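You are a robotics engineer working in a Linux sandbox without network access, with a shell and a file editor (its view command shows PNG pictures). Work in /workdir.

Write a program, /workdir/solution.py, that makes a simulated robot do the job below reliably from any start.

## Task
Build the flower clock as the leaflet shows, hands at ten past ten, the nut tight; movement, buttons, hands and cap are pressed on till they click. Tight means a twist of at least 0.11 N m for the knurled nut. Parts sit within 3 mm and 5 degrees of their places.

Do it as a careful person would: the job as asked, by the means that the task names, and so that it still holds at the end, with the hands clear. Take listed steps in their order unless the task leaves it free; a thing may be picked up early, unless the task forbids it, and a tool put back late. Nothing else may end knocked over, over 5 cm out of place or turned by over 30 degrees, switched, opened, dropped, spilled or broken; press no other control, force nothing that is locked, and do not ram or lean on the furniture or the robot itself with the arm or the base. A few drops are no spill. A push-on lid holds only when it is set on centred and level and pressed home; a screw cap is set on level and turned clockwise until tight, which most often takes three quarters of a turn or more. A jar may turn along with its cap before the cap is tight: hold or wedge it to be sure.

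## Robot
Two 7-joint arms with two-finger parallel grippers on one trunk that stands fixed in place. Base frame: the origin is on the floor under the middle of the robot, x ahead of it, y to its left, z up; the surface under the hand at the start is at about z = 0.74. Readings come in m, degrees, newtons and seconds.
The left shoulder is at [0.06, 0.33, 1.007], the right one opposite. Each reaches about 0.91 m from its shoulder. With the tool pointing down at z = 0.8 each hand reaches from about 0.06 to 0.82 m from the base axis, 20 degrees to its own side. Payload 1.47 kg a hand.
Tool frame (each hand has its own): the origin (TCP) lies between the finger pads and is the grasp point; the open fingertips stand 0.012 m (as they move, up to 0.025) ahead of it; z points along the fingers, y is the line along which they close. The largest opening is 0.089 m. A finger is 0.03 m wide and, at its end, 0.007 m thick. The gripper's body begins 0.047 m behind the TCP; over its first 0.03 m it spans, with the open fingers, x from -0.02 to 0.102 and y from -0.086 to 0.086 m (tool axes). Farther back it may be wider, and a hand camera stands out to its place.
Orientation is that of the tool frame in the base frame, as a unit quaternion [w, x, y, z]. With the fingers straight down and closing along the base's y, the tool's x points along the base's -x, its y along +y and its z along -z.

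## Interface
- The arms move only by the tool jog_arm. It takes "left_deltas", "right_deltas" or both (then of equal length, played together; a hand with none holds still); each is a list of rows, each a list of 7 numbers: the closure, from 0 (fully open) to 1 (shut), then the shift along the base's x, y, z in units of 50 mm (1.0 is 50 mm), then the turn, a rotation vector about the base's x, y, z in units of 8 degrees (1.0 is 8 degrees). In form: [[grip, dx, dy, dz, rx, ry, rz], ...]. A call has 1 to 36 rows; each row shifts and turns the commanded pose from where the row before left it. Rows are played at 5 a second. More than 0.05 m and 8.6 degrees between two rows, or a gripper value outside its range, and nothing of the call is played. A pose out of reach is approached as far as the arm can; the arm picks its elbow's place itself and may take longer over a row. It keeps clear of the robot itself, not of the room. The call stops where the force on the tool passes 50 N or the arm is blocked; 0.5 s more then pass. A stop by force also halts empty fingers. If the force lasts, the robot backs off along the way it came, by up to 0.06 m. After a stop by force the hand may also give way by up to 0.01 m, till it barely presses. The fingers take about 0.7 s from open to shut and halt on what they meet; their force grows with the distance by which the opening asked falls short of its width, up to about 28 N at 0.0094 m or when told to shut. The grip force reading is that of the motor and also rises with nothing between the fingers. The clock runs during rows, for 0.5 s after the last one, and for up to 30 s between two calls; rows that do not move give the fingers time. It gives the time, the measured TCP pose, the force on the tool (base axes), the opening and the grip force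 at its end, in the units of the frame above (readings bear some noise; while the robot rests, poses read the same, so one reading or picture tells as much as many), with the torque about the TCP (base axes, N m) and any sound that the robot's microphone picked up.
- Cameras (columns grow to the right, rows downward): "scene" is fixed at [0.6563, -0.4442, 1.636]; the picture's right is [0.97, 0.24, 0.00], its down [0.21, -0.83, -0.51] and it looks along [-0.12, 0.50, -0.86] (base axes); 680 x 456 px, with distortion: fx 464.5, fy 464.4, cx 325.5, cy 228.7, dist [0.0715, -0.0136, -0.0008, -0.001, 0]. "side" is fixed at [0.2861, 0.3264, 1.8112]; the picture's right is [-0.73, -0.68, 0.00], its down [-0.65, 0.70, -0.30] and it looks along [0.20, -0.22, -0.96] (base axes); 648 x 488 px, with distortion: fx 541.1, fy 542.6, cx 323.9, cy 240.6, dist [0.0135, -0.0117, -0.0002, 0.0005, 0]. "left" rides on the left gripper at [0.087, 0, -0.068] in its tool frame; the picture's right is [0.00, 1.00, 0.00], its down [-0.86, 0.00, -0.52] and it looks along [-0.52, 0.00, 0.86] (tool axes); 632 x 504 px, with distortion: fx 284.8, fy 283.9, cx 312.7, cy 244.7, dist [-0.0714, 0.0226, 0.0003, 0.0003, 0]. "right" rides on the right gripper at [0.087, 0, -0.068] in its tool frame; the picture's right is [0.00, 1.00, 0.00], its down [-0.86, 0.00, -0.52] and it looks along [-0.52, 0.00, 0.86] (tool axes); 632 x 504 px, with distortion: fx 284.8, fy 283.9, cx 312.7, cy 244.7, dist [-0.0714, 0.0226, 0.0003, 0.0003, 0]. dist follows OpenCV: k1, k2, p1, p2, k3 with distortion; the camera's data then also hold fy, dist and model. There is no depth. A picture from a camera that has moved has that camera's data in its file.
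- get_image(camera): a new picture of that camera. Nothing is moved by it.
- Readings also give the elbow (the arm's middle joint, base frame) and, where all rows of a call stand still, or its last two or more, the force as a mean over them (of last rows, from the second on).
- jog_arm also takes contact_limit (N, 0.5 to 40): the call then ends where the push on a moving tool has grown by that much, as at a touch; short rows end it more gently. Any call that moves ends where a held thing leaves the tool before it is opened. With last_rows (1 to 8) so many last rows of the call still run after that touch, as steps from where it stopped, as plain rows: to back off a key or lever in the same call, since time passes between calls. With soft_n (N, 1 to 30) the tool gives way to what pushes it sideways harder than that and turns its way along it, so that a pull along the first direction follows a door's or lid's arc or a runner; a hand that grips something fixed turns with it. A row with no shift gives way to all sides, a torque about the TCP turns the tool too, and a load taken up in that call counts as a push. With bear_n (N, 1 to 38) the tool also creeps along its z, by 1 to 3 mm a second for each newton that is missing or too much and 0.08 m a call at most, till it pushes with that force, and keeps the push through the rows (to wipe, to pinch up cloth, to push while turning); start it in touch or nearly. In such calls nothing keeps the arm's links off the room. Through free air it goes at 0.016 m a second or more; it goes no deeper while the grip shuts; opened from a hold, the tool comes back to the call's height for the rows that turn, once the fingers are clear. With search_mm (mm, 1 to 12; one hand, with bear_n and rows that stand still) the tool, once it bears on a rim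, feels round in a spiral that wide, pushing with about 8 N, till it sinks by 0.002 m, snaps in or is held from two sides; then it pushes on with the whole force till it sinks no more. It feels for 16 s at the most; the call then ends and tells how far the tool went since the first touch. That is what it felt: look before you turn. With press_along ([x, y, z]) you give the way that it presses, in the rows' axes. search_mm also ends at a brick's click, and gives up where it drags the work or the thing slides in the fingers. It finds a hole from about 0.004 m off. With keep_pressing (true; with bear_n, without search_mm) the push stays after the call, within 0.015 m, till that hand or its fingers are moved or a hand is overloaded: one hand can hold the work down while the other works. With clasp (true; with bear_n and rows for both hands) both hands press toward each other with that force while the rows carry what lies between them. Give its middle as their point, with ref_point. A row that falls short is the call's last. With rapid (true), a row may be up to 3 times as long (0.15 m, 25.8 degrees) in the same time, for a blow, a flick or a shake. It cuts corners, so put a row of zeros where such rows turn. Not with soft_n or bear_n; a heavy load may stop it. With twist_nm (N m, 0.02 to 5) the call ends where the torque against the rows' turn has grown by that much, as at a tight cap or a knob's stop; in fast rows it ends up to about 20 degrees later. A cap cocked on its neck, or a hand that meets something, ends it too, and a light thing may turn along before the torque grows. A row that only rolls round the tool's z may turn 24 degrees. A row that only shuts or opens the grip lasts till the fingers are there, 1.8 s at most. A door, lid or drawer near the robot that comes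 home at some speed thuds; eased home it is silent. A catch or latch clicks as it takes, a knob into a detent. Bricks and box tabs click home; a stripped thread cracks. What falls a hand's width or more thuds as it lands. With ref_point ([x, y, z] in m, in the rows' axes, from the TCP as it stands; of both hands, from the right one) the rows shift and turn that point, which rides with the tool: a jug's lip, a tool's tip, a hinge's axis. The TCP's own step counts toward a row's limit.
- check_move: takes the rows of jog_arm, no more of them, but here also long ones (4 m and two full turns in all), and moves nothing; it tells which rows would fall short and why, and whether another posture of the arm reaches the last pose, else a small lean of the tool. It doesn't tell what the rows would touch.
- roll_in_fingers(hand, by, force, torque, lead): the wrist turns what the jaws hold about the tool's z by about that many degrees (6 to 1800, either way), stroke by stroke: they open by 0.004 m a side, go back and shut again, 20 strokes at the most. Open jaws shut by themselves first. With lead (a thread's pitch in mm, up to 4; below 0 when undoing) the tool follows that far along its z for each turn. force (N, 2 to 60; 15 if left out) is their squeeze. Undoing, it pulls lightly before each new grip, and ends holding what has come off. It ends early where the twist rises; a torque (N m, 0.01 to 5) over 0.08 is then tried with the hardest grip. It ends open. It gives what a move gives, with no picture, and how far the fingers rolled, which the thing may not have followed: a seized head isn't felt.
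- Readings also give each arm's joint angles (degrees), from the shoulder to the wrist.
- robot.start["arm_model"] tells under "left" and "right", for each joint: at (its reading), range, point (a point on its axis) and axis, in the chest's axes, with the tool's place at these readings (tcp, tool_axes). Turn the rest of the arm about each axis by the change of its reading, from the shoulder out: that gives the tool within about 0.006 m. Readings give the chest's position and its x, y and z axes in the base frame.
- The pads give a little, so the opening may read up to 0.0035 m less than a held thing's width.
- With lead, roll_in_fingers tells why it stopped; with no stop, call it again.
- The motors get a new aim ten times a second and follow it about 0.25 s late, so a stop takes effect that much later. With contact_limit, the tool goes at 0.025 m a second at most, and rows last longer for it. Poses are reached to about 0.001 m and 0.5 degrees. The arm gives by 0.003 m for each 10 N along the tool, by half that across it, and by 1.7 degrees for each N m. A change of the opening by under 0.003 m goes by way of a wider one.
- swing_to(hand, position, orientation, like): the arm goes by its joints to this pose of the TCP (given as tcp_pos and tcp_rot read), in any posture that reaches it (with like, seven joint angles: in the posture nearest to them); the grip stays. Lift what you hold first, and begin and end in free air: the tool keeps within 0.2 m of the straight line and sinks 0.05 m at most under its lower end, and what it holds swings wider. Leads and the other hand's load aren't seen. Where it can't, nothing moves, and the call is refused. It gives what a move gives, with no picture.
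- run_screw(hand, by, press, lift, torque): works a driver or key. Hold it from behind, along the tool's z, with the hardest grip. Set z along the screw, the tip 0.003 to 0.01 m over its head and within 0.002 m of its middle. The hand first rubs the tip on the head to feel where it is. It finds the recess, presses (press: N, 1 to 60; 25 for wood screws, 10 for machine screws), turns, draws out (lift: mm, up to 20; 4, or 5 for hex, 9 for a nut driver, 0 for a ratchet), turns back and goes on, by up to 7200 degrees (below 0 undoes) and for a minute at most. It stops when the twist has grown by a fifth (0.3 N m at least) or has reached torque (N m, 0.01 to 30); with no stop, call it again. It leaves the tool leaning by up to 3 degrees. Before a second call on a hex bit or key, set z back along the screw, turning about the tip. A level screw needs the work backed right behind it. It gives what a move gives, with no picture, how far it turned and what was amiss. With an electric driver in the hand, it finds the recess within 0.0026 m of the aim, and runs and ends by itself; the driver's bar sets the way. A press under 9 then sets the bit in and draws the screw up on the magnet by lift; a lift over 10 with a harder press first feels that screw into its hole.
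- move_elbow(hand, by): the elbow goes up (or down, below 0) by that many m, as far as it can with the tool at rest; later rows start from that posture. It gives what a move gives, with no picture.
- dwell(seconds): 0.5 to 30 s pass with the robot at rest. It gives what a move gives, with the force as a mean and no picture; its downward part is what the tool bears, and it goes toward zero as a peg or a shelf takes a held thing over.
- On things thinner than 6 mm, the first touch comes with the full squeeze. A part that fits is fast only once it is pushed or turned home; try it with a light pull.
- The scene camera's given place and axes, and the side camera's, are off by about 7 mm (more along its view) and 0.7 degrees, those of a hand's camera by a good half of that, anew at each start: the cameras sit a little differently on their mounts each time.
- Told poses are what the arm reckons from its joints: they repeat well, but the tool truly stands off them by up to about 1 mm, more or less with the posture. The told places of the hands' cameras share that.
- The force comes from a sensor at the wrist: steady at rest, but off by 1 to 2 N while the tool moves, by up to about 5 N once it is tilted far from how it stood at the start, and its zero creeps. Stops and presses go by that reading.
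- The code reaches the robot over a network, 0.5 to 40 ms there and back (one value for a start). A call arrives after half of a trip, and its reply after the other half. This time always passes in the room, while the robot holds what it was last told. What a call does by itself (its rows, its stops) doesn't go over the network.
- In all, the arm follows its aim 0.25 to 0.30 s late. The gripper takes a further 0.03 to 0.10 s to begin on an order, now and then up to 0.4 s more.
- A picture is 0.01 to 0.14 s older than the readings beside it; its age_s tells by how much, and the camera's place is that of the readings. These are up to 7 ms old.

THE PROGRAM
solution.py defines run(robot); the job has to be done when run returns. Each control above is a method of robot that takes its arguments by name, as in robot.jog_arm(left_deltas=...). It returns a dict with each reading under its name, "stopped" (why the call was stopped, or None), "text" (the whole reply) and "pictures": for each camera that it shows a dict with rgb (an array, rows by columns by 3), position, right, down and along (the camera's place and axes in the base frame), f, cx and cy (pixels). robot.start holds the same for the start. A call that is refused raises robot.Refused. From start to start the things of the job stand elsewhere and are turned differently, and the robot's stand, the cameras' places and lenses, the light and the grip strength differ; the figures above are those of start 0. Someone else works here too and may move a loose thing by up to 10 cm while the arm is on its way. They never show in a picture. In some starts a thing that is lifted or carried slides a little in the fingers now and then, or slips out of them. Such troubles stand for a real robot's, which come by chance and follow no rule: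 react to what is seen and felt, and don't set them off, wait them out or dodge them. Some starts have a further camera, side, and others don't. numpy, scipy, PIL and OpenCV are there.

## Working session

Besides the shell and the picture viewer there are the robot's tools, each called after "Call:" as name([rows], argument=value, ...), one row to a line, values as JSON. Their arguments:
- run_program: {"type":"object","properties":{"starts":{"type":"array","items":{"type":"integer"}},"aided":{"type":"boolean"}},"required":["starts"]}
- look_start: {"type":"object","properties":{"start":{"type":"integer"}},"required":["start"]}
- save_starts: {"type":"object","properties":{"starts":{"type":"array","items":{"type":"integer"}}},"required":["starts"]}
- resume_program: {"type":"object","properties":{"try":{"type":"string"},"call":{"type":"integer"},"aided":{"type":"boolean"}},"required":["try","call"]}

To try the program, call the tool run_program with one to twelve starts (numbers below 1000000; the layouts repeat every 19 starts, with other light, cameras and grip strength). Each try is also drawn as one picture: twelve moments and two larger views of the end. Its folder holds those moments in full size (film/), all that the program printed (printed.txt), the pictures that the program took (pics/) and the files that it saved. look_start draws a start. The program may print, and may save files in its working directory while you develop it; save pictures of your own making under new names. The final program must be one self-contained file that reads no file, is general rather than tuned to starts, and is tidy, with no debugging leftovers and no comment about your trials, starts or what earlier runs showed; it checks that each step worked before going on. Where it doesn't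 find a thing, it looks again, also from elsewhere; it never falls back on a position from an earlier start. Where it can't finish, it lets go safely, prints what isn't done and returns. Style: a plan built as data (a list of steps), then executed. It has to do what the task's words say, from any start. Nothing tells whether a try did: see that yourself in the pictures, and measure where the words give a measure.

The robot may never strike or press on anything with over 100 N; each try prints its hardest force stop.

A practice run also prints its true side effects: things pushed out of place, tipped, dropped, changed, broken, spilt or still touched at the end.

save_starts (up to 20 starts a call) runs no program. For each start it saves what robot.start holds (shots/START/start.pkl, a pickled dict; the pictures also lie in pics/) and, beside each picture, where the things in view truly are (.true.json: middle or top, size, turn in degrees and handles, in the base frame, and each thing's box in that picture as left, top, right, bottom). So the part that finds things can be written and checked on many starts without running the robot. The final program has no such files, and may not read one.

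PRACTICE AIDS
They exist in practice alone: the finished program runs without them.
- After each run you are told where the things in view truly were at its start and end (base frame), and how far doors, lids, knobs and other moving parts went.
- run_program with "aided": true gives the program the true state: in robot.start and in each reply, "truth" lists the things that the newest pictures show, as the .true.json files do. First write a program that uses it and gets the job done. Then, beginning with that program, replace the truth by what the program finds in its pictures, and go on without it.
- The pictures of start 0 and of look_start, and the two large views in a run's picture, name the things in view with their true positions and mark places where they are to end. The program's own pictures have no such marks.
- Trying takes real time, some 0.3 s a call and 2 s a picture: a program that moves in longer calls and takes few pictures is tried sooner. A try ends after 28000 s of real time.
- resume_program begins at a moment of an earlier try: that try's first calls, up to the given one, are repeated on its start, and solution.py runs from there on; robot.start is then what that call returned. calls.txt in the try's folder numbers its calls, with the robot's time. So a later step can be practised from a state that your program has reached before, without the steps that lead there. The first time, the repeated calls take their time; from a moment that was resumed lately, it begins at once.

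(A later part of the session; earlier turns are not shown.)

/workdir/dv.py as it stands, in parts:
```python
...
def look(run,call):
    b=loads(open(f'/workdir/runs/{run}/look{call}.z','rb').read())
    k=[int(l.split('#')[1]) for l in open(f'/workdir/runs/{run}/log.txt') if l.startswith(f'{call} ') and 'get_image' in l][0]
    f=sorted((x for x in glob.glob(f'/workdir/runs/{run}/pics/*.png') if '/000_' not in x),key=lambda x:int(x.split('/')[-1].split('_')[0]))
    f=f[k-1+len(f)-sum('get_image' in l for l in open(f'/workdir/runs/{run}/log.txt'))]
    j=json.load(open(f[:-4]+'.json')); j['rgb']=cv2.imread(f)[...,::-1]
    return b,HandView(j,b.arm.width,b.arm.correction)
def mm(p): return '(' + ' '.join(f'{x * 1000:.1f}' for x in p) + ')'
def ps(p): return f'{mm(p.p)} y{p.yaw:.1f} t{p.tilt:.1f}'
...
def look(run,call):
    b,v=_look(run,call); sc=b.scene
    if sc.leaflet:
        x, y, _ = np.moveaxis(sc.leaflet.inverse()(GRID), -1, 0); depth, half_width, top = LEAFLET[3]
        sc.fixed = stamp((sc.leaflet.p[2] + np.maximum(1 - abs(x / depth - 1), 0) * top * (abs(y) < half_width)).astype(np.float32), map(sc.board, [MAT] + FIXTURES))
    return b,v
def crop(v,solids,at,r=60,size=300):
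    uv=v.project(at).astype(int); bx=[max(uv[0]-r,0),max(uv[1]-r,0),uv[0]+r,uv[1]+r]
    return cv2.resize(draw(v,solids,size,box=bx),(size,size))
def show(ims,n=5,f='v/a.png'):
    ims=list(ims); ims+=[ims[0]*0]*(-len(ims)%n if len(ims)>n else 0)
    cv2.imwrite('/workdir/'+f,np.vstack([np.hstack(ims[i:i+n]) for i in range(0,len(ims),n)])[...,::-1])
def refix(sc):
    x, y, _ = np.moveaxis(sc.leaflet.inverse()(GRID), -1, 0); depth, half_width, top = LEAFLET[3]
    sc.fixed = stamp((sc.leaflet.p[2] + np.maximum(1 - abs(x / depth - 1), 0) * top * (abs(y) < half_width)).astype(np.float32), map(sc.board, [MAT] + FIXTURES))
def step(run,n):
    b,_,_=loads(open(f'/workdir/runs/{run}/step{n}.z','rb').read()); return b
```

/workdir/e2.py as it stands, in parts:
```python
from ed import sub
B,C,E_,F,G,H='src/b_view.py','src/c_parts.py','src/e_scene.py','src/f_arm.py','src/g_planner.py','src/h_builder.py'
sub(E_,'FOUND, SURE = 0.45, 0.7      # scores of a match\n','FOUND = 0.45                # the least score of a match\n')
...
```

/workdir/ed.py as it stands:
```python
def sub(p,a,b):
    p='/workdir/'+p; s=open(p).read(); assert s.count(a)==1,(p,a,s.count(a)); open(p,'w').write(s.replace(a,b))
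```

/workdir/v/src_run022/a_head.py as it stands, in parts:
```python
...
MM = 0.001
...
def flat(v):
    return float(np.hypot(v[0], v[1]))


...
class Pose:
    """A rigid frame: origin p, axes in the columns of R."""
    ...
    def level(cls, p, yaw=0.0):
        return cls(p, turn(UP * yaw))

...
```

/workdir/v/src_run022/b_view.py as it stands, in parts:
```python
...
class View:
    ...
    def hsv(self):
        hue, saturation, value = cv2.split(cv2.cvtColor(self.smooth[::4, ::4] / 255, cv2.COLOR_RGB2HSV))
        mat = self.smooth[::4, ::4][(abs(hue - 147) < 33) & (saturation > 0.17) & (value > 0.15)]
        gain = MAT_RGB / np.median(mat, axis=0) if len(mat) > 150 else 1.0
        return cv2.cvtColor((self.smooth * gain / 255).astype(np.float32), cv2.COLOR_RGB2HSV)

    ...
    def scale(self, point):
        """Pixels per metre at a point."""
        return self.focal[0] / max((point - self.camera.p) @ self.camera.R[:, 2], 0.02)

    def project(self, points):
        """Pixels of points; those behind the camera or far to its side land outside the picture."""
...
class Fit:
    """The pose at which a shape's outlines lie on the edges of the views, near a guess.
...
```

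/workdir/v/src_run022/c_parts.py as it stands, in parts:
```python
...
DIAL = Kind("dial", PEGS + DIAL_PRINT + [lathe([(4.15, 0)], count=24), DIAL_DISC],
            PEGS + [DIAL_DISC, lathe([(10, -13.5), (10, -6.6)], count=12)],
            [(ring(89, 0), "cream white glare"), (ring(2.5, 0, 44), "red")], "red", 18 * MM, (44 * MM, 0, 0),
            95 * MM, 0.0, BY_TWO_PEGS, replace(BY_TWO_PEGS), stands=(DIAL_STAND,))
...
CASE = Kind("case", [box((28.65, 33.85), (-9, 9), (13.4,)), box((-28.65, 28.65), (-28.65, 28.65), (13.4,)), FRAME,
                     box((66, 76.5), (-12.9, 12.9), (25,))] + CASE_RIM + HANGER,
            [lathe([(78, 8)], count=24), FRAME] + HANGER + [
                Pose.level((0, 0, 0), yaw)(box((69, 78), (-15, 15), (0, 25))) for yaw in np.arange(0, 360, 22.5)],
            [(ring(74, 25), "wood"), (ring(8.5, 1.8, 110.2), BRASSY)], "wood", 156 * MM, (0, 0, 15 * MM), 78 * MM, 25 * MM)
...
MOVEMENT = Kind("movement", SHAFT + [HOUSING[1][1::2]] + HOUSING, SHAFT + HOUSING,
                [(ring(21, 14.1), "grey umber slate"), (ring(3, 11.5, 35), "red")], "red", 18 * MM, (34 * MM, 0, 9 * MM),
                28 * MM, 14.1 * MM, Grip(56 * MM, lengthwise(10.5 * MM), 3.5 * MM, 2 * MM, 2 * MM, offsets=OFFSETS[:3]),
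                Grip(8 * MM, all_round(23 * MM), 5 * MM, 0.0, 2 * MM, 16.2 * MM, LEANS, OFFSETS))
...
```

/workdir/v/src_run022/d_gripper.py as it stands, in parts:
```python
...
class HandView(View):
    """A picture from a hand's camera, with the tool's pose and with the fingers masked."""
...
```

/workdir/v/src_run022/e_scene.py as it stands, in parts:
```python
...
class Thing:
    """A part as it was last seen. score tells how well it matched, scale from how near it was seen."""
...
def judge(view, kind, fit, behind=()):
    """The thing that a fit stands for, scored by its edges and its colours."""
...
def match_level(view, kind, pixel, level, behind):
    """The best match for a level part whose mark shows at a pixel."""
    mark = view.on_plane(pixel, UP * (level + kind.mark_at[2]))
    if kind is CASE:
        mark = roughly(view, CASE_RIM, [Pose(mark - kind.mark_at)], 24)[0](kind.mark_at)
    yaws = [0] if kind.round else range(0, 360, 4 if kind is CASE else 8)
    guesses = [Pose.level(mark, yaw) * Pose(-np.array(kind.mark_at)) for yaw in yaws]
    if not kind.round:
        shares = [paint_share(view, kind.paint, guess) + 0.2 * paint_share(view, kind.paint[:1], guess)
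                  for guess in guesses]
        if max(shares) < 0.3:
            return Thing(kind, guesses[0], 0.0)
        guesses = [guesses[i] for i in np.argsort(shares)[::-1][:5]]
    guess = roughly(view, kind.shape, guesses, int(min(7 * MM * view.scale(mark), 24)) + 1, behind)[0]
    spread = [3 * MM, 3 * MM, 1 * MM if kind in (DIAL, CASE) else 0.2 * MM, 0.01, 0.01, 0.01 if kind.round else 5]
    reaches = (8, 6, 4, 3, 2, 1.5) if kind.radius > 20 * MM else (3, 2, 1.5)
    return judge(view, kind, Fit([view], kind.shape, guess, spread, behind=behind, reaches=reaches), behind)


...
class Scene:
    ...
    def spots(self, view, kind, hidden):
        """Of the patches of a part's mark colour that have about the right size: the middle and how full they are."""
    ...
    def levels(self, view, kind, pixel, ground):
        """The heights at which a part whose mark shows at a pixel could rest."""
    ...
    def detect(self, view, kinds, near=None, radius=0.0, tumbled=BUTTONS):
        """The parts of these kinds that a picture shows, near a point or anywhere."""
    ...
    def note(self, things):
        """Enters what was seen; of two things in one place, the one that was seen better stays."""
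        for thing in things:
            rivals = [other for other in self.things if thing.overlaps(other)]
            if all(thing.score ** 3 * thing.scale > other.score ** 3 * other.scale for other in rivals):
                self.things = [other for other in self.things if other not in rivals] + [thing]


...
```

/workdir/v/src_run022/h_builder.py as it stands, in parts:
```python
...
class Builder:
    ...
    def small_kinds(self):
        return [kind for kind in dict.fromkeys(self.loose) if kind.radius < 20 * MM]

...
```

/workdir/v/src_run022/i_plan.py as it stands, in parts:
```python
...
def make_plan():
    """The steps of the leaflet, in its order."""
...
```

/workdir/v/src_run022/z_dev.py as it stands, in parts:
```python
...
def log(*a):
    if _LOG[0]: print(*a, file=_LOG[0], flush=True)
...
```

View /workdir/v/a.png

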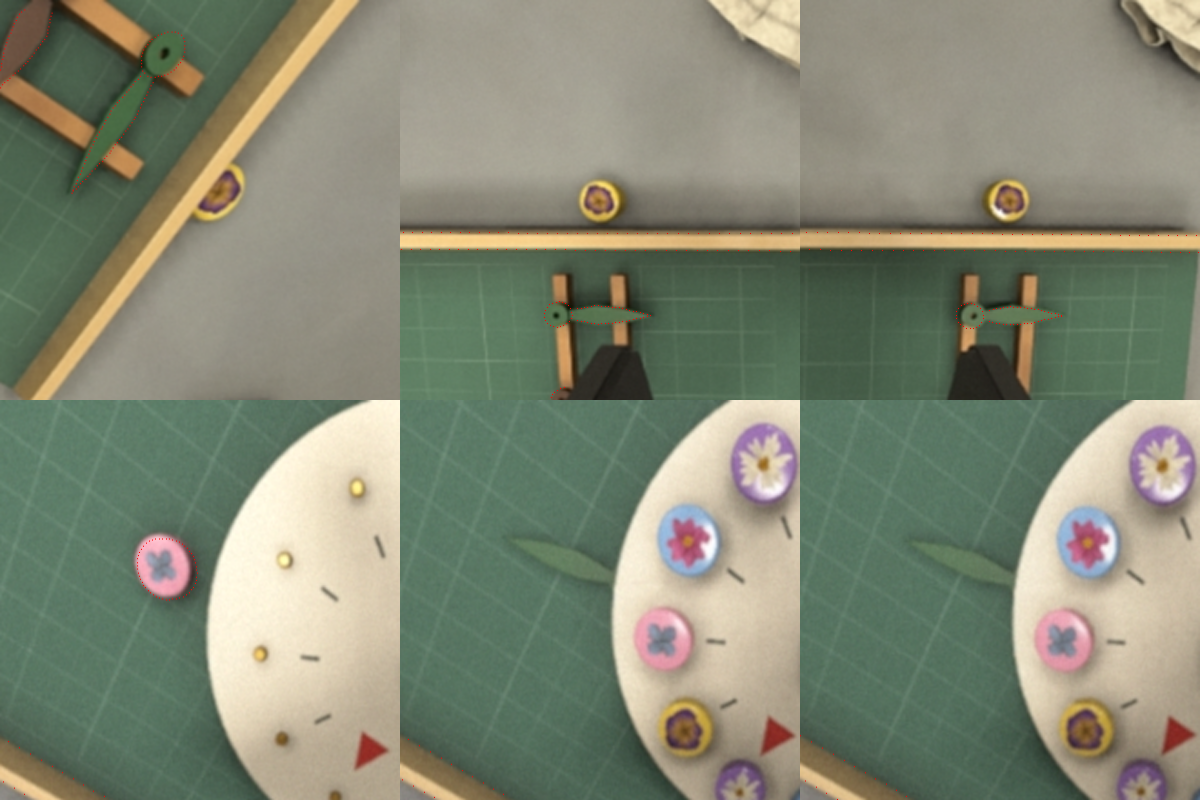

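```bash
cd /workdir && X="see_clock|plan_grasp|inspect|grasp\.|set_down|find_clock|park|swing" W=140 ./L 022_start28 "=== step 1 " 0 105 | sed -E 's/ w[0-9.]+ (g[0-9.]+) q[-0-9,]+/ \1/; s/world //' | head -110
```

```text
=== step 1 rubber washer after call 37
44 79s l bring.travel 11r d(110.0 -145.0 64.8) -> (541.6 170.1 840.8) F[-0.2,-0.1,-0.2] g5.7 
 see_load: True d(-0.5 -0.0 -0.2) t0.2 y-0.0 (541.1 169.2 821.1) y0.0 t0.3 [1.3,0.85,0.85,0.0]
 gap: 49.1 off (-0.8 0.1 49.1)
46 82s l bring.feel 9r d(0.8 -0.1 -31.4) cl2.0 -> (542.3 170.5 809.7) F[0.0,-0.1,0.0] g5.5 
 see_load: True d(-0.8 -0.0 0.1) t0.2 y0.0 (541.7 169.6 790.0) y0.1 t0.2 [1.2,0.8,0.83,0.0]
 gap: 17.8 off (-0.3 0.6 17.8)
48 84s l settles.feel 11r d(0.3 -0.6 -17.9) cl2.0 -> (543.0 169.6 806.9) F[-0.1,0.3,0.0] g5.4 STOP5 
 gap: 14.9 off (0.3 -0.3 14.9)
49 85s l wiggle.shift 2r d(-0.2 0.1 -1.1) -> (542.9 169.3 805.3) F[0.1,0.1,-0.2] g5.5 
50 92s l wiggle 32r d(-0.0 0.0 0.0) cl4.0 -> (543.0 169.4 805.4) F[-0.1,-0.3,-0.1] g5.8 
 gap: 13.4 off (0.3 -0.5 13.4)
51 93s l settles.feel 8r d(0.0 0.0 -13.5) cl2.0 -> (542.5 169.7 802.8) F[0.0,-0.1,0.0] Tz-0.02 g5.4 STOP4 
 gap: 10.8 off (-0.2 -0.2 10.8)
52 94s l caught 4r d(0.0 0.0 3.0) -> (542.6 169.6 805.9) F[-0.1,-0.2,-0.2] g5.5 
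 see_load: False d(-0.0 -0.0 -2.0) t17.0 y-0.0 (542.4 168.6 788.0) y0.1 t17.1 [4.3,0.75,0.75,1.0]
54 96s l caught 4r d(0.0 0.0 3.0) -> (542.5 169.4 808.8) F[0.3,-0.1,-0.1] g5.5 
60 104s l open_to 1r d(0.0 0.0 0.0) -> (432.6 317.2 774.7) F[0.2,-0.1,-0.3] g0.1 
61 106s l travel 6r d(0.0 0.0 66.4) -> (432.5 317.6 841.4) F[0.1,-0.2,-0.3] g0.0 
70 124s l bring.travel 11r d(110.4 -147.9 64.7) -> (542.1 168.8 841.0) F[0.0,-0.1,-0.3] g5.0 
 see_load: True d(-1.0 -0.0 -0.2) t0.3 y0.0 (541.4 167.6 821.0) y-0.0 t0.2 [2.1,0.87,0.85,0.0]
 gap: 49.0 off (-1.0 -1.1 49.0)
72 127s l bring.feel 9r d(1.0 1.1 -31.3) cl2.0 -> (543.1 170.9 810.2) F[0.2,-0.2,0.1] g4.9 STOP9 
73 128s l bring.shift 2r d(0.0 0.0 3.0) -> (543.2 170.9 813.4) F[0.2,-0.1,-0.4] g5.1 
 see_load: True d(-1.2 -0.1 -0.3) t0.2 y0.0 (541.9 169.9 793.8) y-0.0 t0.1 [2.9,0.75,0.67,0.0]
75 129s l line_up.move 2r d(0.3 -1.2 0.0) -> (543.7 169.9 813.3) F[0.3,-0.2,-0.3] g4.8 
 see_load: True d(-1.2 -0.0 -0.2) t0.2 y0.0 (542.7 169.1 793.5) y-0.0 t0.2 [2.6,0.76,0.69,0.0]
 gap: 21.4 off (0.2 0.4 21.4)
77 131s l settles.feel 13r d(-0.2 -0.4 -21.3) cl2.0 -> (543.3 169.4 805.8) F[-0.2,0.0,-0.2] g5.0 STOP7 
 gap: 13.8 off (-0.3 -0.3 13.8)
78 132s l wiggle.shift 2r d(-0.2 0.1 -1.1) -> (543.3 169.4 804.8) F[0.0,-0.2,0.0] g4.6 
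79 139s l wiggle 32r d(-0.0 0.0 0.0) cl4.0 -> (543.2 169.3 804.9) F[0.0,-0.1,0.1] Tz-0.02 g5.0 
 gap: 12.9 off (-0.4 -0.4 12.9)
80 140s l settles.feel 8r d(0.0 0.0 -12.9) cl2.0 -> (543.4 168.8 804.1) F[0.0,-0.1,-0.1] Tz-0.02 g4.7 STOP3 
 gap: 12.1 off (-0.2 -0.9 12.1)
81 142s l caught 4r d(0.0 0.0 3.0) -> (543.4 168.9 807.2) F[0.0,-0.1,0.1] g5.0 
 see_load: False d(-0.5 -0.1 -2.5) t20.7 y0.0 (542.8 168.1 789.7) y0.0 t20.5 [5.5,0.79,0.79,1.0]
83 143s l caught 4r d(0.0 0.0 3.0) -> (543.4 168.9 810.2) F[0.0,-0.1,-0.1] g4.4 
89 152s l open_to 1r d(0.0 0.0 0.0) -> (433.7 317.5 774.7) F[0.2,-0.1,0.0] g0.1 
90 153s l travel 6r d(0.0 0.0 66.6) -> (433.2 317.8 841.3) F[0.1,-0.1,-0.3] g0.1 
99 172s l bring.travel 11r d(109.7 -148.1 64.9) -> (542.1 169.5 840.8) F[0.2,0.4,-0.2] g4.5 
 see_load: True d(-0.4 -0.1 -0.2) t0.2 y-0.0 (541.7 168.2 821.4) y-0.0 t0.4 [1.0,0.86,0.87,0.0]
 gap: 49.5 off (-0.7 -0.2 49.5)
101 175s l bring.feel 9r d(0.7 0.2 -31.8) cl2.0 -> (543.0 169.6 809.5) F[0.3,0.0,0.0] g4.5 
 see_load: True d(-0.4 -0.1 -0.2) t0.3 y-0.0 (542.6 168.8 789.8) y-0.5 t0.4 [1.1,0.73,0.77,0.0]
 gap: 17.8 off (-0.0 0.3 17.8)
103 176s l settles.feel 11r d(0.0 -0.3 -17.4) cl2.0 -> (543.3 169.3 805.0) F[0.0,0.1,-0.3] g4.2 STOP6 
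 gap: 13.6 off (0.2 -0.2 13.6)
104 177s l wiggle.shift 2r d(-0.2 0.1 -1.1) -> (543.3 169.5 803.7) F[0.0,0.1,0.0] g4.4 
105 184s l wiggle 32r d(-0.0 0.0 0.0) cl4.0 -> (543.2 169.7 804.0) F[0.3,0.2,-0.2] g4.1 
 gap: 12.6 off (0.1 0.2 12.6)
106 185s l settles.feel 8r d(0.0 0.0 -12.1) cl2.0 -> (543.2 169.6 803.3) F[-0.1,0.2,-0.5] g3.9 STOP3 
 gap: 11.9 off (0.2 0.1 11.9)
107 187s l caught 4r d(0.0 0.0 3.0) -> (543.0 169.5 806.4) F[0.4,-0.2,-0.4] g4.5 
 see_load: False d(-0.2 -0.0 -2.4) t24.2 y-0.0 (542.8 168.6 789.4) y-0.5 t24.3 [5.6,0.81,0.81,1.0]
109 188s l caught 4r d(0.0 0.0 3.0) -> (543.0 169.4 809.6) F[0.0,0.0,-0.4] g4.2 
115 196s l open_to 1r d(0.0 0.0 0.0) -> (432.6 317.4 774.3) F[0.1,-0.1,-0.2] g0.1 
116 198s l travel 6r d(0.0 0.0 66.8) -> (432.5 318.1 840.7) F[0.1,-0.2,-0.1] g0.1 
125 218s l bring.travel 11r d(110.4 -147.9 64.6) a1 -> (541.9 169.3 840.8) F[0.4,0.2,-0.1] g3.7 
 see_load: True d(-0.4 -0.1 -0.2) t0.2 y-0.0 (541.7 168.5 821.0) y-0.4 t0.2 [1.1,0.89,0.9,0.0]
 gap: 49.1 off (-0.8 -0.4 49.1)
127 220s l bring.feel 9r d(0.8 0.4 -31.4) cl2.0 -> (542.8 169.4 810.1) F[0.2,0.0,-0.2] g3.2 
 see_load: True d(-0.6 -0.0 -0.1) t0.2 y-0.0 (542.6 168.3 790.3) y-0.4 t0.1 [1.0,0.78,0.8,0.0]
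 gap: 18.1 off (0.0 -0.3 18.1)
129 223s l settles.feel 12r d(-0.0 0.3 -18.3) cl2.0 -> (543.1 170.3 802.4) F[0.4,0.0,-0.3] g0.3 STOP8 
130 224s l open_to 1r d(0.0 0.0 0.0) -> (543.2 170.3 802.4) F[0.5,0.0,-0.1] g0.1 
131 225s l travel 4r d(0.0 0.0 38.7) -> (543.4 170.3 840.4) F[0.3,0.2,-0.3] g0.0 
134 235s l look_from.travel 17r d(-39.0 -1.6 -107.9) a119 -> (543.0 170.6 841.9) F[0.1,-0.1,0.1] g0.1 
136 235s l on_seat.travel 1r d(0.0 0.0 0.0) -> (543.1 170.6 842.2) F[0.4,-0.1,-0.2] g0.1 
 seen_at: rubber washer (542.6 168.7 773.5) y-0.3 t0.1 s0.95 miss (-0.1 -0.3 1.3) y0.0 t0.0 [sup 0.95 n58 b-0.14]
 seen_at: rubber washer (542.9 168.6 774.0) y-0.3 t0.1 s0.95 miss (0.2 -0.3 1.8) y0.0 t0.0 [sup 0.95 n58 b-0.09]
 seen_at: rubber washer (542.9 169.1 776.3) y-0.3 t0.1 s0.41 miss (0.2 0.1 4.1) y0.0 t0.0 [sup 0.41 n61 b-0.14]
 seen_at: rubber washer (542.8 169.0 782.8) y-0.3 t0.1 s0.03 miss (0.2 0.1 10.6) y0.0 t0.0 [sup 0.03 n64 b-0.00]
 seen_at: rubber washer (542.4 169.0 789.6) y-0.3 t0.1 s0.13 miss (-0.3 0.0 17.4) y0.0 t0.0 [sup 0.13 n71 b-0.07]
 seen_at: rubber washer (542.6 168.8 790.3) y-0.3 t0.1 s0.15 miss (-0.0 -0.2 18.1) y0.0 t0.0 [sup 0.15 n71 b-0.01]
=== step 2 dial after call 137
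138 237s l look_ahead.look_from.travel 6r d(-35.9 60.7 -1.1) a42 -> (506.6 231.2 841.4) F[0.4,-0.4,0.0] g0.0 
147 250s l bring.travel 12r d(19.2 -270.2 50.8) a35 -> (506.1 230.8 844.8) F[0.1,0.4,-1.5] g24.8 
 see_load: True d(0.4 0.3 0.5) t0.1 y-0.2 (541.6 167.8 828.1) y-0.3 t0.2 [2.4,0.95,0.95,0.0]
 gap: 47.0 off (-0.8 -0.8 47.0)
149 252s l bring.feel 7r d(0.8 0.8 -24.7) cl2.0 -> (507.2 232.1 820.0) F[0.3,0.1,-1.3] g24.2 
 see_load: True d(0.4 0.3 0.5) t0.1 y-0.2 (542.9 169.2 803.6) y-0.3 t0.2 [2.5,0.94,0.95,0.0]
 gap: 22.5 off (0.4 0.6 22.5)
151 256s l settles.feel 16r d(-0.4 -0.6 -27.5) cl2.5 -> (506.8 231.6 797.6) F[-0.2,-0.1,-0.5] Tz-0.02 g24.2 STOP15 
 gap: 0.0 off (-0.0 0.1 0.0)
152 257s l release.open_to 1r d(0.0 0.0 0.0) -> (507.0 231.6 797.6) F[0.3,0.1,-0.3] g0.0 
153 259s l on_seat.travel 5r d(0.0 0.0 43.5) -> (506.6 231.4 840.8) F[0.1,0.0,-0.3] g0.1 
 seen_at: dial (542.6 168.4 781.3) y-0.3 t0.2 s0.99 miss (0.2 -0.2 0.2) y-0.1 t0.0 [sup 0.99 n627 b0.09]
=== step 3 brass washer after call 154
161 270s l bring.travel 10r d(50.9 -146.6 62.7) a1 -> (541.9 169.1 841.3) F[0.1,0.2,0.0] g5.6 
 see_load: True d(0.4 -0.1 -0.2) t0.1 y0.0 (542.3 168.0 820.0) y-0.4 t0.3 [0.4,0.95,0.95,0.0]
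 gap: 38.7 off (-0.1 -0.6 38.7)
163 273s l bring.feel 8r d(0.1 0.6 -29.9) cl2.0 -> (542.4 170.2 811.6) F[0.1,-0.1,0.1] g5.8 
 see_load: True d(-0.7 -0.2 0.2) t0.2 y-0.0 (541.7 169.4 789.7) y-0.4 t0.2 [0.9,0.77,0.76,0.0]
 gap: 8.2 off (-0.7 0.9 8.2)
165 274s l settles.feel 8r d(0.7 -0.9 -10.3) cl2.0 -> (542.8 169.4 808.8) F[0.1,0.2,0.1] g5.5 STOP5 
 gap: 5.4 off (-0.2 0.0 5.4)
166 275s l wiggle.shift 2r d(-0.2 0.1 -1.1) -> (542.8 169.3 807.9) F[0.1,-0.1,0.0] g5.5 
167 282s l wiggle 32r d(-0.0 0.0 0.0) cl4.0 -> (543.0 169.0 808.2) F[-0.3,0.3,0.1] g5.7 
 gap: 4.8 off (0.0 -0.4 4.8)
168 284s l settles.feel 5r d(0.0 0.0 -6.9) cl2.0 -> (542.9 169.1 807.6) F[0.4,0.1,-0.1] g5.4 STOP3 
 gap: 4.2 off (-0.1 -0.3 4.2)
169 284s l release.open_to 1r d(0.0 0.0 0.0) -> (543.0 169.1 807.7) F[0.1,-0.1,0.1] g0.1 
170 286s l on_seat.travel 4r d(0.0 0.0 33.3) -> (543.2 169.2 841.3) F[0.4,0.0,-0.1] g0.0 
 seen_at: brass washer (542.9 168.6 782.3) y-0.4 t0.0 s0.96 miss (-0.2 0.4 0.8) y0.0 t0.0 [sup 1.00 n44 b-0.44]
=== step 4 nut after call 171
```

```bash
cd /workdir && grep -A26 "survey.*board" runs/022_start24/log.txt | grep -i "movement\|board" | cut -c1-150; sed -n '/=== step 0/,/=== step 1 /p' runs/022_start24/log.txt | grep -E "inspect |plan_grasp|TROUBLE|grasp.feel" | cut -c1-170 | awk 'NR<8 || NR>24'; for s in 22 17; do X="see_clock|park|swing" W=175 ./L 022_start$s "=== step 5 " 0 14; done
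```

```text
   survey 8.3s: board (603.0 120.0 749.0) y0.1 t0.0 leaflet (817.9 208.3 740.0) y-7.9 t0.0 clock (593.2 120.2 750.2) y-0.1 t0.0
=== step 0 movement after call 21
   plan_grasp 0.1s: movement (617.9 -272.5 749.0) y-161.6 t0.0 s0.90: right grip (617.9 -272.5 777.5) yaw -162 lean 0 in(0.0 0.0 28.5) ground False play 0.006
   inspect 0.8s: movement (617.9 -272.5 749.0) y-161.6 t0.0 s0.90 -> None
   plan_grasp 0.1s: movement (617.8 -272.6 749.0) y-161.5 t0.0 s0.89: right grip (617.8 -272.6 777.6) yaw -162 lean 0 in(-0.0 0.0 28.5) ground False play 0.006
   inspect 1.0s: movement (617.8 -272.6 749.0) y-161.5 t0.0 s0.89 -> None
   plan_grasp 0.2s: movement (617.1 -272.9 748.9) y-161.7 t0.0 s0.74: right CARRY (617.1 -272.9 791.9) yaw -72 lean 0 in(-0.0 0.0 42.9) ground True play 0.006
   inspect 1.8s: movement (617.1 -272.9 748.9) y-161.7 t0.0 s0.74 -> None
   plan_grasp 0.2s: movement (618.0 -272.5 749.0) y-161.5 t0.0 s0.91: right CARRY (618.0 -272.5 791.9) yaw 153 lean 0 in(-0.0 -0.0 42.9) ground True play 0.006
=== step 5 purple button at 12 after call 200
 plan_grasp: purple button (580.1 -73.1 748.9) y-0.0 t0.0 s1.00: left grip (580.1 -73.1 776.8) yaw -105 lean 0 in(-0.0 0.0 27.9) ground False play 0.006
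201 329s l inspect.look_from.travel 12r d(-66.2 -147.6 1.3) a72 -> (578.6 -72.3 842.6) F[0.1,-0.3,0.5] w88.8 g0.1 q11,117 
 inspect: purple button (580.1 -73.1 748.9) y-0.0 t0.0 s1.00 -> purple button (581.3 -74.9 748.9) y-0.0 t0.0 s0.79
 plan_grasp: purple button (581.3 -74.9 748.9) y-0.0 t0.0 s0.79: left grip (581.3 -74.9 776.8) yaw -105 lean 0 in(-0.0 -0.0 27.9) ground False play 0.006
203 332s l grasp.travel 2r d(1.7 -2.0 -1.1) a1 -> (580.3 -74.5 841.5) F[0.2,-0.3,0.3] w36.0 g0.0 q11,118 
204 333s l grasp.move 4r d(0.0 0.2 -50.8) -> (580.6 -73.8 790.6) F[0.1,-0.3,0.3] w36.0 g0.0 q10,117 
205 335s l grasp.feel 8r d(-0.3 -0.5 -13.9) cl2.0 -> (580.5 -74.3 776.0) F[0.3,-0.4,0.3] w36.0 g0.0 q10,117 
206 336s l grasp.close_on 1r d(0.0 0.0 0.0) -> (580.5 -74.3 777.2) F[0.2,-0.5,0.4] w0.0 g22.6 q10,117 
207 337s l open_to 1r d(0.0 0.0 0.0) -> (580.5 -74.3 777.2) F[0.1,-0.4,0.4] w8.0 g0.1 q10,117 
208 339s l travel 6r d(0.0 0.0 64.3) -> (580.3 -74.9 841.0) F[0.3,-0.4,0.3] w8.0 g0.0 q10,117 
209 346s l find_clock.look_from.travel 30r d(99.3 296.2 107.8) a205 -> (680.3 222.6 949.4) F[-0.1,-0.6,0.3] w88.8 g0.1 q46,-105 
 plan_grasp: purple button (551.0 -342.1 748.9) y-0.0 t0.0 s0.86: right grip (550.1 -341.6 779.0) yaw 150 lean 24 in(-11.3 0.0 27.9) ground True play 0.006
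212 352s r inspect.look_from.travel 9r d(211.3 128.9 -155.9) a24 -> (550.9 -341.1 843.3) F[0.5,-0.4,1.0] w88.8 g0.1 q26,69 
 inspect: purple button (551.0 -342.1 748.9) y-0.0 t0.0 s0.86 -> purple button (552.5 -342.7 748.9) y0.0 t0.0 s0.81
=== step 5 purple button at 12 after call 245
 plan_grasp: purple button (764.4 -307.1 749.4) y-0.0 t0.0 s0.97: right grip (763.5 -306.6 779.5) yaw 150 lean 24 in(-11.3 0.0 27.9) ground True play 0.006
248 372s r inspect.look_from.travel 14r d(424.3 164.5 -155.4) a24 -> (763.7 -304.8 843.8) F[-0.5,0.1,-0.5] Tz0.03 w88.9 g0.2 q9,57 
 inspect: purple button (764.4 -307.1 749.4) y-0.0 t0.0 s0.97 -> purple button (764.7 -308.8 749.5) y-0.0 t0.0 s0.92
 plan_grasp: purple button (764.7 -308.8 749.5) y-0.0 t0.0 s0.92: right grip (763.8 -308.2 779.6) yaw 150 lean 24 in(-11.3 0.0 27.9) ground True play 0.006
250 375s r grasp.travel 4r d(0.3 -2.5 0.8) -> (764.4 -307.6 844.9) F[-0.4,0.1,-0.3] Tz0.02 w35.6 g0.2 q9,56 
251 376s r grasp.move 4r d(-0.3 0.1 -51.4) -> (764.2 -307.7 793.7) F[-0.3,-0.1,-0.1] Tz0.03 w35.6 g0.1 q8,60 
252 378s r grasp.feel 9r d(-0.1 0.2 -14.2) cl2.0 -> (764.0 -307.8 779.2) F[-0.2,0.0,-0.2] Tz0.02 w35.6 g0.0 q7,61 
253 380s r grasp.close_on 1r d(0.0 0.0 0.0) -> (764.0 -308.0 779.2) F[-0.4,0.1,-0.6] Tz0.02 w0.0 g22.8 q8,60 
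254 380s r open_to 1r d(0.0 0.0 0.0) -> (764.0 -308.0 779.2) F[-0.4,-0.1,-0.6] Tz0.03 w7.9 g0.0 q8,60 
255 382s r travel 6r d(0.0 0.0 65.5) -> (763.7 -307.8 844.7) F[-0.2,0.0,-0.2] w7.9 g0.2 q10,56 
258 390s l find_clock.look_from.travel 21r d(341.0 -250.1 -51.1) a157 -> (681.3 219.9 947.7) F[0.5,-0.1,-0.2] Tz0.02 w88.9 g0.1 q14,-115 
 plan_grasp: purple button (604.8 -92.0 749.5) y-0.0 t0.0 s0.91: left grip (603.7 -95.9 778.8) yaw 75 lean 12 in(-10.1 0.0 27.8) ground True play 0.006
260 393s l inspect.look_from.travel 10r d(-78.6 -316.3 -103.9) a27 -> (603.5 -95.9 844.2) F[0.5,0.1,-0.4] w88.9 g0.0 q17,-69 
 inspect: purple button (604.8 -92.0 749.5) y-0.0 t0.0 s0.91 -> purple button (605.9 -90.9 749.5) y-0.0 t0.0 s0.94
```

```bash
cd /workdir && cat > t55.py <<'E'
from dv import *
run='022_start24'
ls=[l.split(None,1) for l in open(f'runs/{run}/log.txt') if 'get_image' in l]
T=Thing(MOVEMENT,Pose.level((.6178,-.2726,.749),-161.5))
ims=[]
b0=step(run,0)
for c,w in ls[2:4]+[x for x in ls if 'inspect' in x[1]][:6]:
    b,v=look(run,int(c))
    if 'survey' in w: v=HandView(v.picture,v.width,b0.right.correction); b=b0; refix(b.scene)
    px=v.project(T.pose(np.array([(0.034,0,0.0115),(0.015,0.01,.0141)]))).round().astype(int)
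    hs=[v.hsv[min(y,503),min(x,631)].round(2) for x,y in px]
    sp=list(b.scene.spots(v,MOVEMENT,v.hidden))
    f=Fit([v],MOVEMENT.shape,T.pose,[3*MM,3*MM,.2*MM,.01,.01,5],reaches=(8,6,4,3,2,1.5)); t=judge(v,MOVEMENT,f)
    print(c,w[:25].strip(),hs,[mm(s[1]) for s in sp],round(t.score,2),t.dbg)
    ims.append(crop(v,[],T.pose.p,int(.06*v.scale(T.pose.p)),300) if 0 else cv2.resize(v.rgb[max(px[1,1]-110,0):px[1,1]+110,max(px[1,0]-110,0):px[1,0]+110],(300,300)))
show(ims,4)
E
python t55.py;  sed -n '/=== step 0/,/=== step 1 /p' runs/022_start24/log.txt | grep -B3 -A1 "grasp.feel" | cut -c1-190
```

```text
9 r survey.look_from.look g [array([3.6 , 0.73, 0.72], dtype=float32), array([38.6 ,  0.05,  0.23], dtype=float32)] ['(586.1 -282.6 758.0)'] 0.84 (0.84, np.float64(0.94), 1.0, np.float64(-0.01))
11 r survey.look_from.look g [array([2.7 , 0.46, 0.84], dtype=float32), array([358.91,   0.02,   0.4 ], dtype=float32)] ['(583.2 -282.6 758.0)'] 0.83 (0.83, np.float64(1.0), 1.0, np.float64(-0.33))
64 r take.inspect.look_from. [array([13.27,  0.66,  0.75], dtype=float32), array([29.35,  0.06,  0.25], dtype=float32)] ['(582.5 -284.9 758.0)'] 0.78 (0.78, np.float64(0.81), 1.0, np.float64(-0.37))
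72 r take.inspect.look_from. [array([15.28,  0.65,  0.71], dtype=float32), array([22.64,  0.05,  0.25], dtype=float32)] ['(581.6 -284.8 758.0)'] 0.77 (0.77, np.float64(0.88), 1.0, np.float64(-0.2))
172 r take.inspect.look_from. [array([2.73, 0.63, 0.83], dtype=float32), array([22.22,  0.03,  0.28], dtype=float32)] ['(584.1 -282.9 758.0)'] 0.77 (0.8, np.float64(0.94), 1.0, np.float64(-0.45))
220 r take.inspect.look_from. [array([2.55, 0.55, 0.59], dtype=float32), array([16.63,  0.06,  0.24], dtype=float32)] ['(582.9 -283.9 758.0)'] 0.66 (0.66, np.float64(0.94), 1.0, np.float64(-0.4))
232 r take.inspect.look_from. [array([3.32, 0.69, 0.61], dtype=float32), array([35.14,  0.07,  0.21], dtype=float32)] ['(584.1 -283.7 758.0)'] 0.74 (0.74, np.float64(1.0), 1.0, np.float64(-0.34))
243 r take.inspect.look_from. [array([149.01,   0.27,   0.45], dtype=float32), array([149.6 ,   0.27,   0.46], dtype=float32)] [] 0.0 (0.0, 0.2, np.float64(0.0), 0.0)
   plan_grasp 0.2s: movement (609.0 -268.2 739.7) y-161.8 t0.0 s0.47: right CARRY (609.0 -268.2 782.6) yaw 153 lean 0 in(-0.0 -0.0 42.9) ground True play 0.006
221 416s r take.grasp.go.travel 2r d(-9.7 4.3 -1.1) a1  -> (607.1 -269.3 841.6) F[0.1, 0.0, -0.3] Tz0.01 w19.6 g0.0 q16,39  
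222 417s r take.grasp.move 4r d(0.6 0.8 -45.3) a0  -> (607.6 -267.3 796.2) F[-0.2, -0.4, 0.1] Tz0.01 w19.6 g0.1 q15,40  
223 419s r take.grasp.feel 8r d(0.1 -1.2 -13.9) a0 {'contact_limit': 2.0} -> (608.4 -268.2 790.2) F[-0.2, -0.4, 0.5] Tz0.01 w19.6 g0.1 q14,40 stopped in row 6 (right hand): the force on the 
224 420s r let_go.open_to 1r d(0.0 0.0 0.0) a0  -> (608.4 -268.2 790.2) F[-0.1, -0.3, 0.1] Tz0.01 w27.6 g0.0 q14,40  
--
   plan_grasp 0.2s: movement (617.8 -272.8 749.4) y-161.7 t0.0 s0.75: right CARRY (617.8 -272.8 792.3) yaw 123 lean 0 in(-0.0 -0.0 42.9) ground True play 0.006
233 440s r take.grasp.go.travel 2r d(9.0 -4.9 -2.1) a1  -> (617.2 -272.1 841.2) F[0.0, -0.3, -0.2] Tz0.01 w19.6 g0.0 q18,69  
234 441s r take.grasp.move 3r d(-0.7 -1.0 -35.2) a0  -> (616.2 -273.5 805.8) F[0.1, 0.0, -0.1] Tz0.01 w19.6 g0.0 q17,70  
235 443s r take.grasp.feel 8r d(0.3 0.4 -13.8) a0 {'contact_limit': 2.0} -> (616.3 -273.2 792.0) F[0.2, -0.2, 0.1] Tz0.02 w19.6 g0.0 q16,70  
236 444s r take.grasp.close_on 1r d(0.0 0.0 0.0) a0  -> (616.3 -273.2 792.0) F[0.2, -0.7, 0.1] Tz0.01 w7.2 g27.5 q16,70  
--
   plan_grasp 0.2s: movement (505.8 0.7 749.7) y-165.1 t0.0 s0.88: left grip (505.8 0.7 778.3) yaw 15 lean 0 in(0.0 0.0 28.5) ground False play 0.006
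258 481s l take.grasp.go.travel 3r d(-4.9 1.5 -2.8) a15  -> (506.8 0.9 841.3) F[0.1, 0.1, -0.7] Tz0.0 w68.0 g0.1 q24,-119  
259 483s l take.grasp.move 4r d(-0.1 -0.6 -49.3) a0  -> (506.2 0.5 791.3) F[0.1, 0.0, -0.7] Tz-0.01 w68.0 g0.0 q23,-118  
260 485s l take.grasp.feel 8r d(0.5 -0.2 -13.3) a0 {'contact_limit': 2.0} -> (507.6 0.3 778.3) F[0.2, -0.1, -0.6] Tz-0.01 w68.0 g0.0 q22,-117  
261 486s l take.grasp.close_on 1r d(0.0 0.0 0.0) a0  -> (507.6 0.3 778.4) F[0.2, 0.0, -0.7] Tz0.0 w56.0 g28.6 q22,-117  Traceback (most recent call last):
  File "/workdir/t55.py", line 15, in <module>
    ims.append(crop(v,[],T.pose.p,int(.06*v.scale(T.pose.p)),300) if 0 else cv2.resize(v.rgb[max(px[1,1]-110,0):px[1,1]+110,max(px[1,0]-110,0):px[1,0]+110],(300,300)))
                                                                            ~~~~~~~~~~^^^^^^^^^^^^^^^^^^^^^^^^^^^^^^^^^^^^^^^^^^^^^^^^^^^^^^^^^^^^^^^^^^^^^^^^^^^^^^^^
cv2.error: OpenCV(4.12.0) /io/opencv/modules/imgproc/src/resize.cpp:4208: error: (-215:Assertion failed) !ssize.empty() in function 'resize'
```

View /workdir/v/a.png

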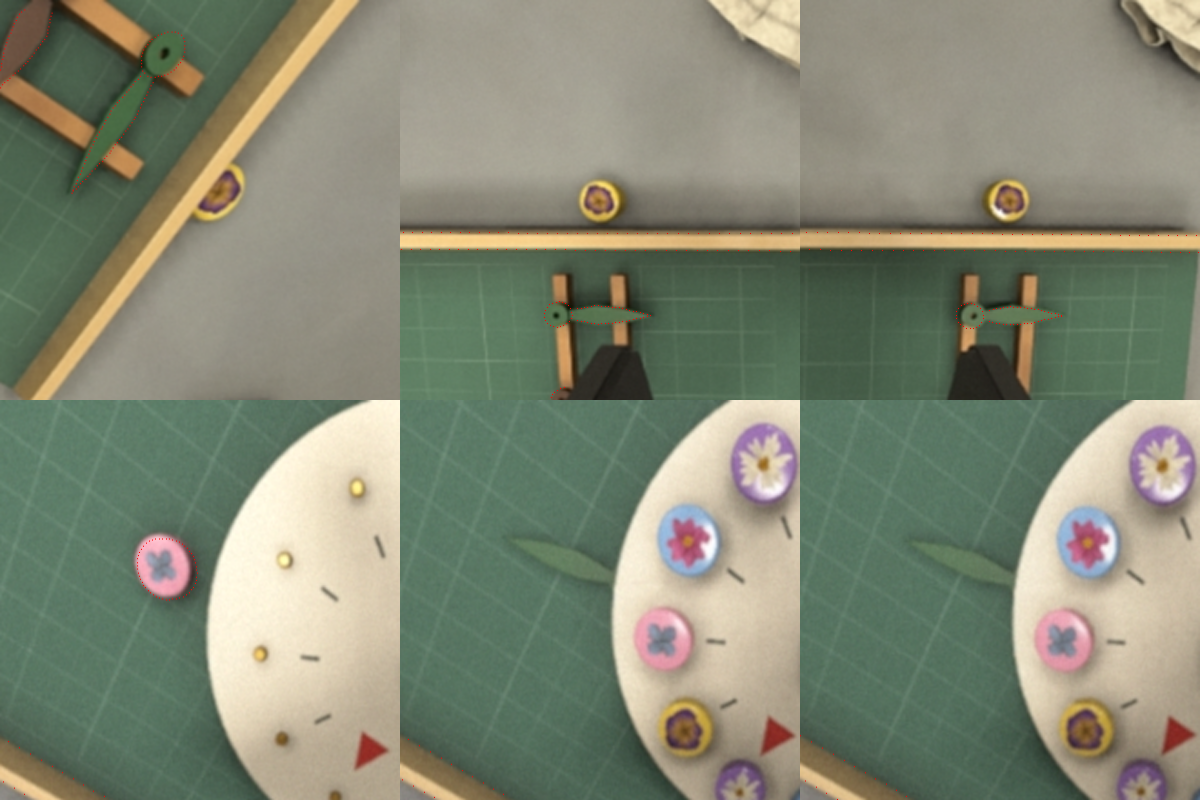

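```bash
cd /workdir && cat > t56.py <<'E'
from dv import *
run='022_start24'
b0=step(run,0)
for c in (9,11,64,72,172):
    b,v=look(run,c)
    if c<20: v=HandView(v.picture,v.width,b0.right.correction); b=step(run,0); refix(b.scene)
    sc=b.scene
    for px,pt,fill in sc.spots(v,MOVEMENT,v.hidden):
        for lv in sc.levels(v,MOVEMENT,px,sc.fixed):
            t=match_level(v,MOVEMENT,px,lv,[]); print(c,round(lv,4),ps(t.pose),round(t.score,2),getattr(t,'dbg',0))
    print('   ',[(t.kind.name,mm(t.pose.p),round(t.score,2)) for t in sc.detect(v,[MOVEMENT])+sc.detect(v,b.small_kinds()) if flat(t.pose.p-(.618,-.272,0))<.04])
E
python t56.py
```

```text
9 0.74 (618.4 -306.4 740.0) y139.7 t0.0 0.18 (0.18, np.float64(1.0), 1.0, np.float64(0.09))
9 0.7491 (599.9 -316.0 749.1) y110.3 t0.0 0.2 (0.2, np.float64(1.0), 1.0, np.float64(0.03))
    []
11 0.74 (586.7 -326.3 740.0) y90.2 t0.0 0.14 (0.19, np.float64(0.5), 1.0, np.float64(-0.01))
11 0.7491 (586.7 -324.3 749.1) y90.8 t0.0 0.14 (0.17, np.float64(0.56), 1.0, np.float64(-0.01))
    []
64 0.74 (580.0 -325.9 740.0) y90.2 t0.0 0.11 (0.11, np.float64(1.0), 1.0, np.float64(-0.08))
64 0.7491 (571.7 -322.9 749.1) y90.0 t0.0 0.04 (0.17, np.float64(0.0), 1.0, np.float64(-0.19))
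    []
72 0.74 (564.4 -325.6 740.0) y90.3 t0.0 0.04 (0.16, np.float64(0.0), 1.0, np.float64(-0.22))
72 0.7491 (570.7 -322.7 749.1) y90.1 t0.0 0.04 (0.15, np.float64(0.0), 1.0, np.float64(-0.05))
    []
172 0.74 (601.8 -320.4 740.0) y117.9 t0.0 0.12 (0.12, np.float64(1.0), 1.0, np.float64(-0.07))
172 0.7491 (584.6 -317.5 749.1) y89.6 t0.0 0.12 (0.12, np.float64(1.0), 1.0, np.float64(-0.04))
    []
```

```bash
cd /workdir && cat > e4.py <<'E'
from ed import sub
E_='src/e_scene.py'
sub(E_,'''        guesses = [guesses[i] for i in np.argsort(shares)[::-1][:5]]
''','''        enough = min(sorted(shares)[-5], 0.85 * max(shares))
        guesses = [guess for guess, share in zip(guesses, shares) if share >= max(enough, 0.2)]
''')
E
PYTHONPATH=. python e4.py; cat > t57.py <<'E'
# survey regression: what the survey pictures of past runs give with the present code
from dv import *
from multiprocessing import Pool
import sys,collections
def one(run):
    b0=step(run,0); sc=b0.scene; refix(sc)
    ls=[l.split(None,1) for l in open(f'runs/{run}/log.txt') if 'get_image' in l]
    vs=[]
    for c,w in ls:
        if 'survey' in w:
            v=look(run,int(c))[1]; vs.append(HandView(v.picture,v.width,(b0.left if w[0]=='l' else b0.right).correction))
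    t0=time.process_time(); sc.things=[]
    big=[[(t.kind.name[0],round(t.score,2)) for t in sc.detect(v,[DIAL,CASE])] for v in vs[:6]]
    sc.things=[t for t in step(run,0).scene.things if t.kind is DIAL]
    mv=[]
    for v in vs[:6]:
        d=sc.detect(v,[MOVEMENT]); sc.note(d); mv+=[round(t.score,2) for t in d]
    for v in vs[:6]: sc.note(sc.detect(v,b0.small_kinds()))
    have=collections.Counter(t.kind.name for t in sc.things); want=collections.Counter(s.kind.name for s in make_plan())
    # close views of the movement
    cl=[]
    for c,w in [x for x in ls if 'inspect' in x[1]][:1]:
        b,v=look(run,int(c)); b.scene.things=[]; cl+=[round(t.score,2) for t in b.scene.detect(v,[MOVEMENT])]
    return f'{run} {time.process_time()-t0:.0f}s d{sum(x[0]=="d" for y in big for x in y)} c{sum(x[0]=="c" for y in big for x in y)} mv {[float(x) for x in mv]} close {[float(x) for x in cl]} missing {dict(want-have)} extra {dict(have-want)}'
if __name__=='__main__':
    with Pool(2) as p: print('\n'.join(p.map(one,[d[5:] for a in sys.argv[1:] for d in sorted(glob.glob(f'runs/{a}_*'))],1)))
E
OMP_NUM_THREADS=1 python t57.py 021 022
```

```text
021_start10 5s d3 c3 mv [0.89, 0.85, 0.88, 0.92] close [0.79] missing {} extra {}
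021_start11 6s d1 c2 mv [0.82, 0.75] close [] missing {} extra {'rubber washer': 1}
021_start12 5s d2 c2 mv [0.84, 0.8, 0.85, 0.86] close [0.69] missing {} extra {'yellow button': 1}
021_start14 5s d3 c1 mv [0.9, 0.59, 0.94, 0.89] close [0.47] missing {} extra {'rubber washer': 1}
021_start16 6s d4 c3 mv [0.86, 0.93, 0.92] close [0.81] missing {} extra {}
021_start6 7s d2 c2 mv [0.68, 0.88] close [0.78] missing {} extra {'rubber washer': 1}
021_start8 5s d2 c2 mv [0.88, 0.96, 0.95, 0.92] close [0.66] missing {} extra {'rubber washer': 3}
021_start9 6s d3 c3 mv [0.86, 0.92, 0.94] close [0.67] missing {} extra {}
022_start13 5s d2 c2 mv [0.89, 0.6, 0.83, 0.87] close [0.64] missing {} extra {'yellow button': 1}
022_start15 6s d3 c2 mv [0.89, 0.86] close [0.73] missing {} extra {'yellow button': 1, 'minute hand': 2}
022_start17 5s d1 c2 mv [0.9, 0.89, 0.93] close [0.49] missing {'yellow button': 1} extra {'cap': 1}
022_start18 5s d2 c2 mv [0.93, 0.92, 0.88] close [0.76] missing {} extra {'rubber washer': 1}
022_start20 4s d2 c2 mv [0.94, 0.92, 0.9] close [0.83] missing {} extra {'rubber washer': 1}
022_start21 5s d3 c1 mv [0.89, 0.64, 0.88] close [0.47] missing {'pink button': 1} extra {}
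022_start22 5s d1 c2 mv [0.87, 0.98, 0.93, 0.95] close [0.65] missing {} extra {}
022_start23 5s d2 c2 mv [0.87, 0.94, 0.92] close [0.7] missing {} extra {'rubber washer': 3}
022_start24 6s d2 c3 mv [0.84, 0.84, 0.92, 0.85] close [0.76] missing {} extra {}
022_start26 6s d2 c2 mv [0.87, 0.95, 0.91] close [0.48] missing {} extra {'rubber washer': 1}
022_start27 5s d2 c2 mv [0.81, 0.85, 0.92, 0.77] close [0.78] missing {} extra {'rubber washer': 1}
022_start28 6s d3 c3 mv [0.9, 0.91, 0.94] close [0.58] missing {} extra {}
```

```bash
cd /workdir && cat > t58.py <<'E'
from dv import *
ims=[]
for run in ('022_start17','022_start21','022_start26','022_start28','022_start13','022_start20'):
    c=[int(l.split()[0]) for l in open(f'runs/{run}/log.txt') if 'get_image' in l and 'inspect' in l][0]
    b,v=look(run,c); b.scene.things=[]; t=b.scene.detect(v,[MOVEMENT])[0]; print(run,t.dbg)
    ims.append(crop(v,[t.pose(s) for s in t.kind.shape],t.pose((.004,0,.018)),125,440))
show(ims,3)
E
python t58.py
```

```text
022_start17 (0.71, np.float64(0.94), 1.0, np.float64(-0.83))
022_start21 (0.74, np.float64(0.94), 1.0, np.float64(-0.96))
022_start26 (0.73, np.float64(0.94), 1.0, np.float64(-0.92))
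022_start28 (0.69, np.float64(0.94), 1.0, np.float64(-0.59))
022_start13 (0.75, np.float64(0.94), 1.0, np.float64(-0.57))
022_start20 (0.83, np.float64(0.94), 1.0, np.float64(-0.17))
```

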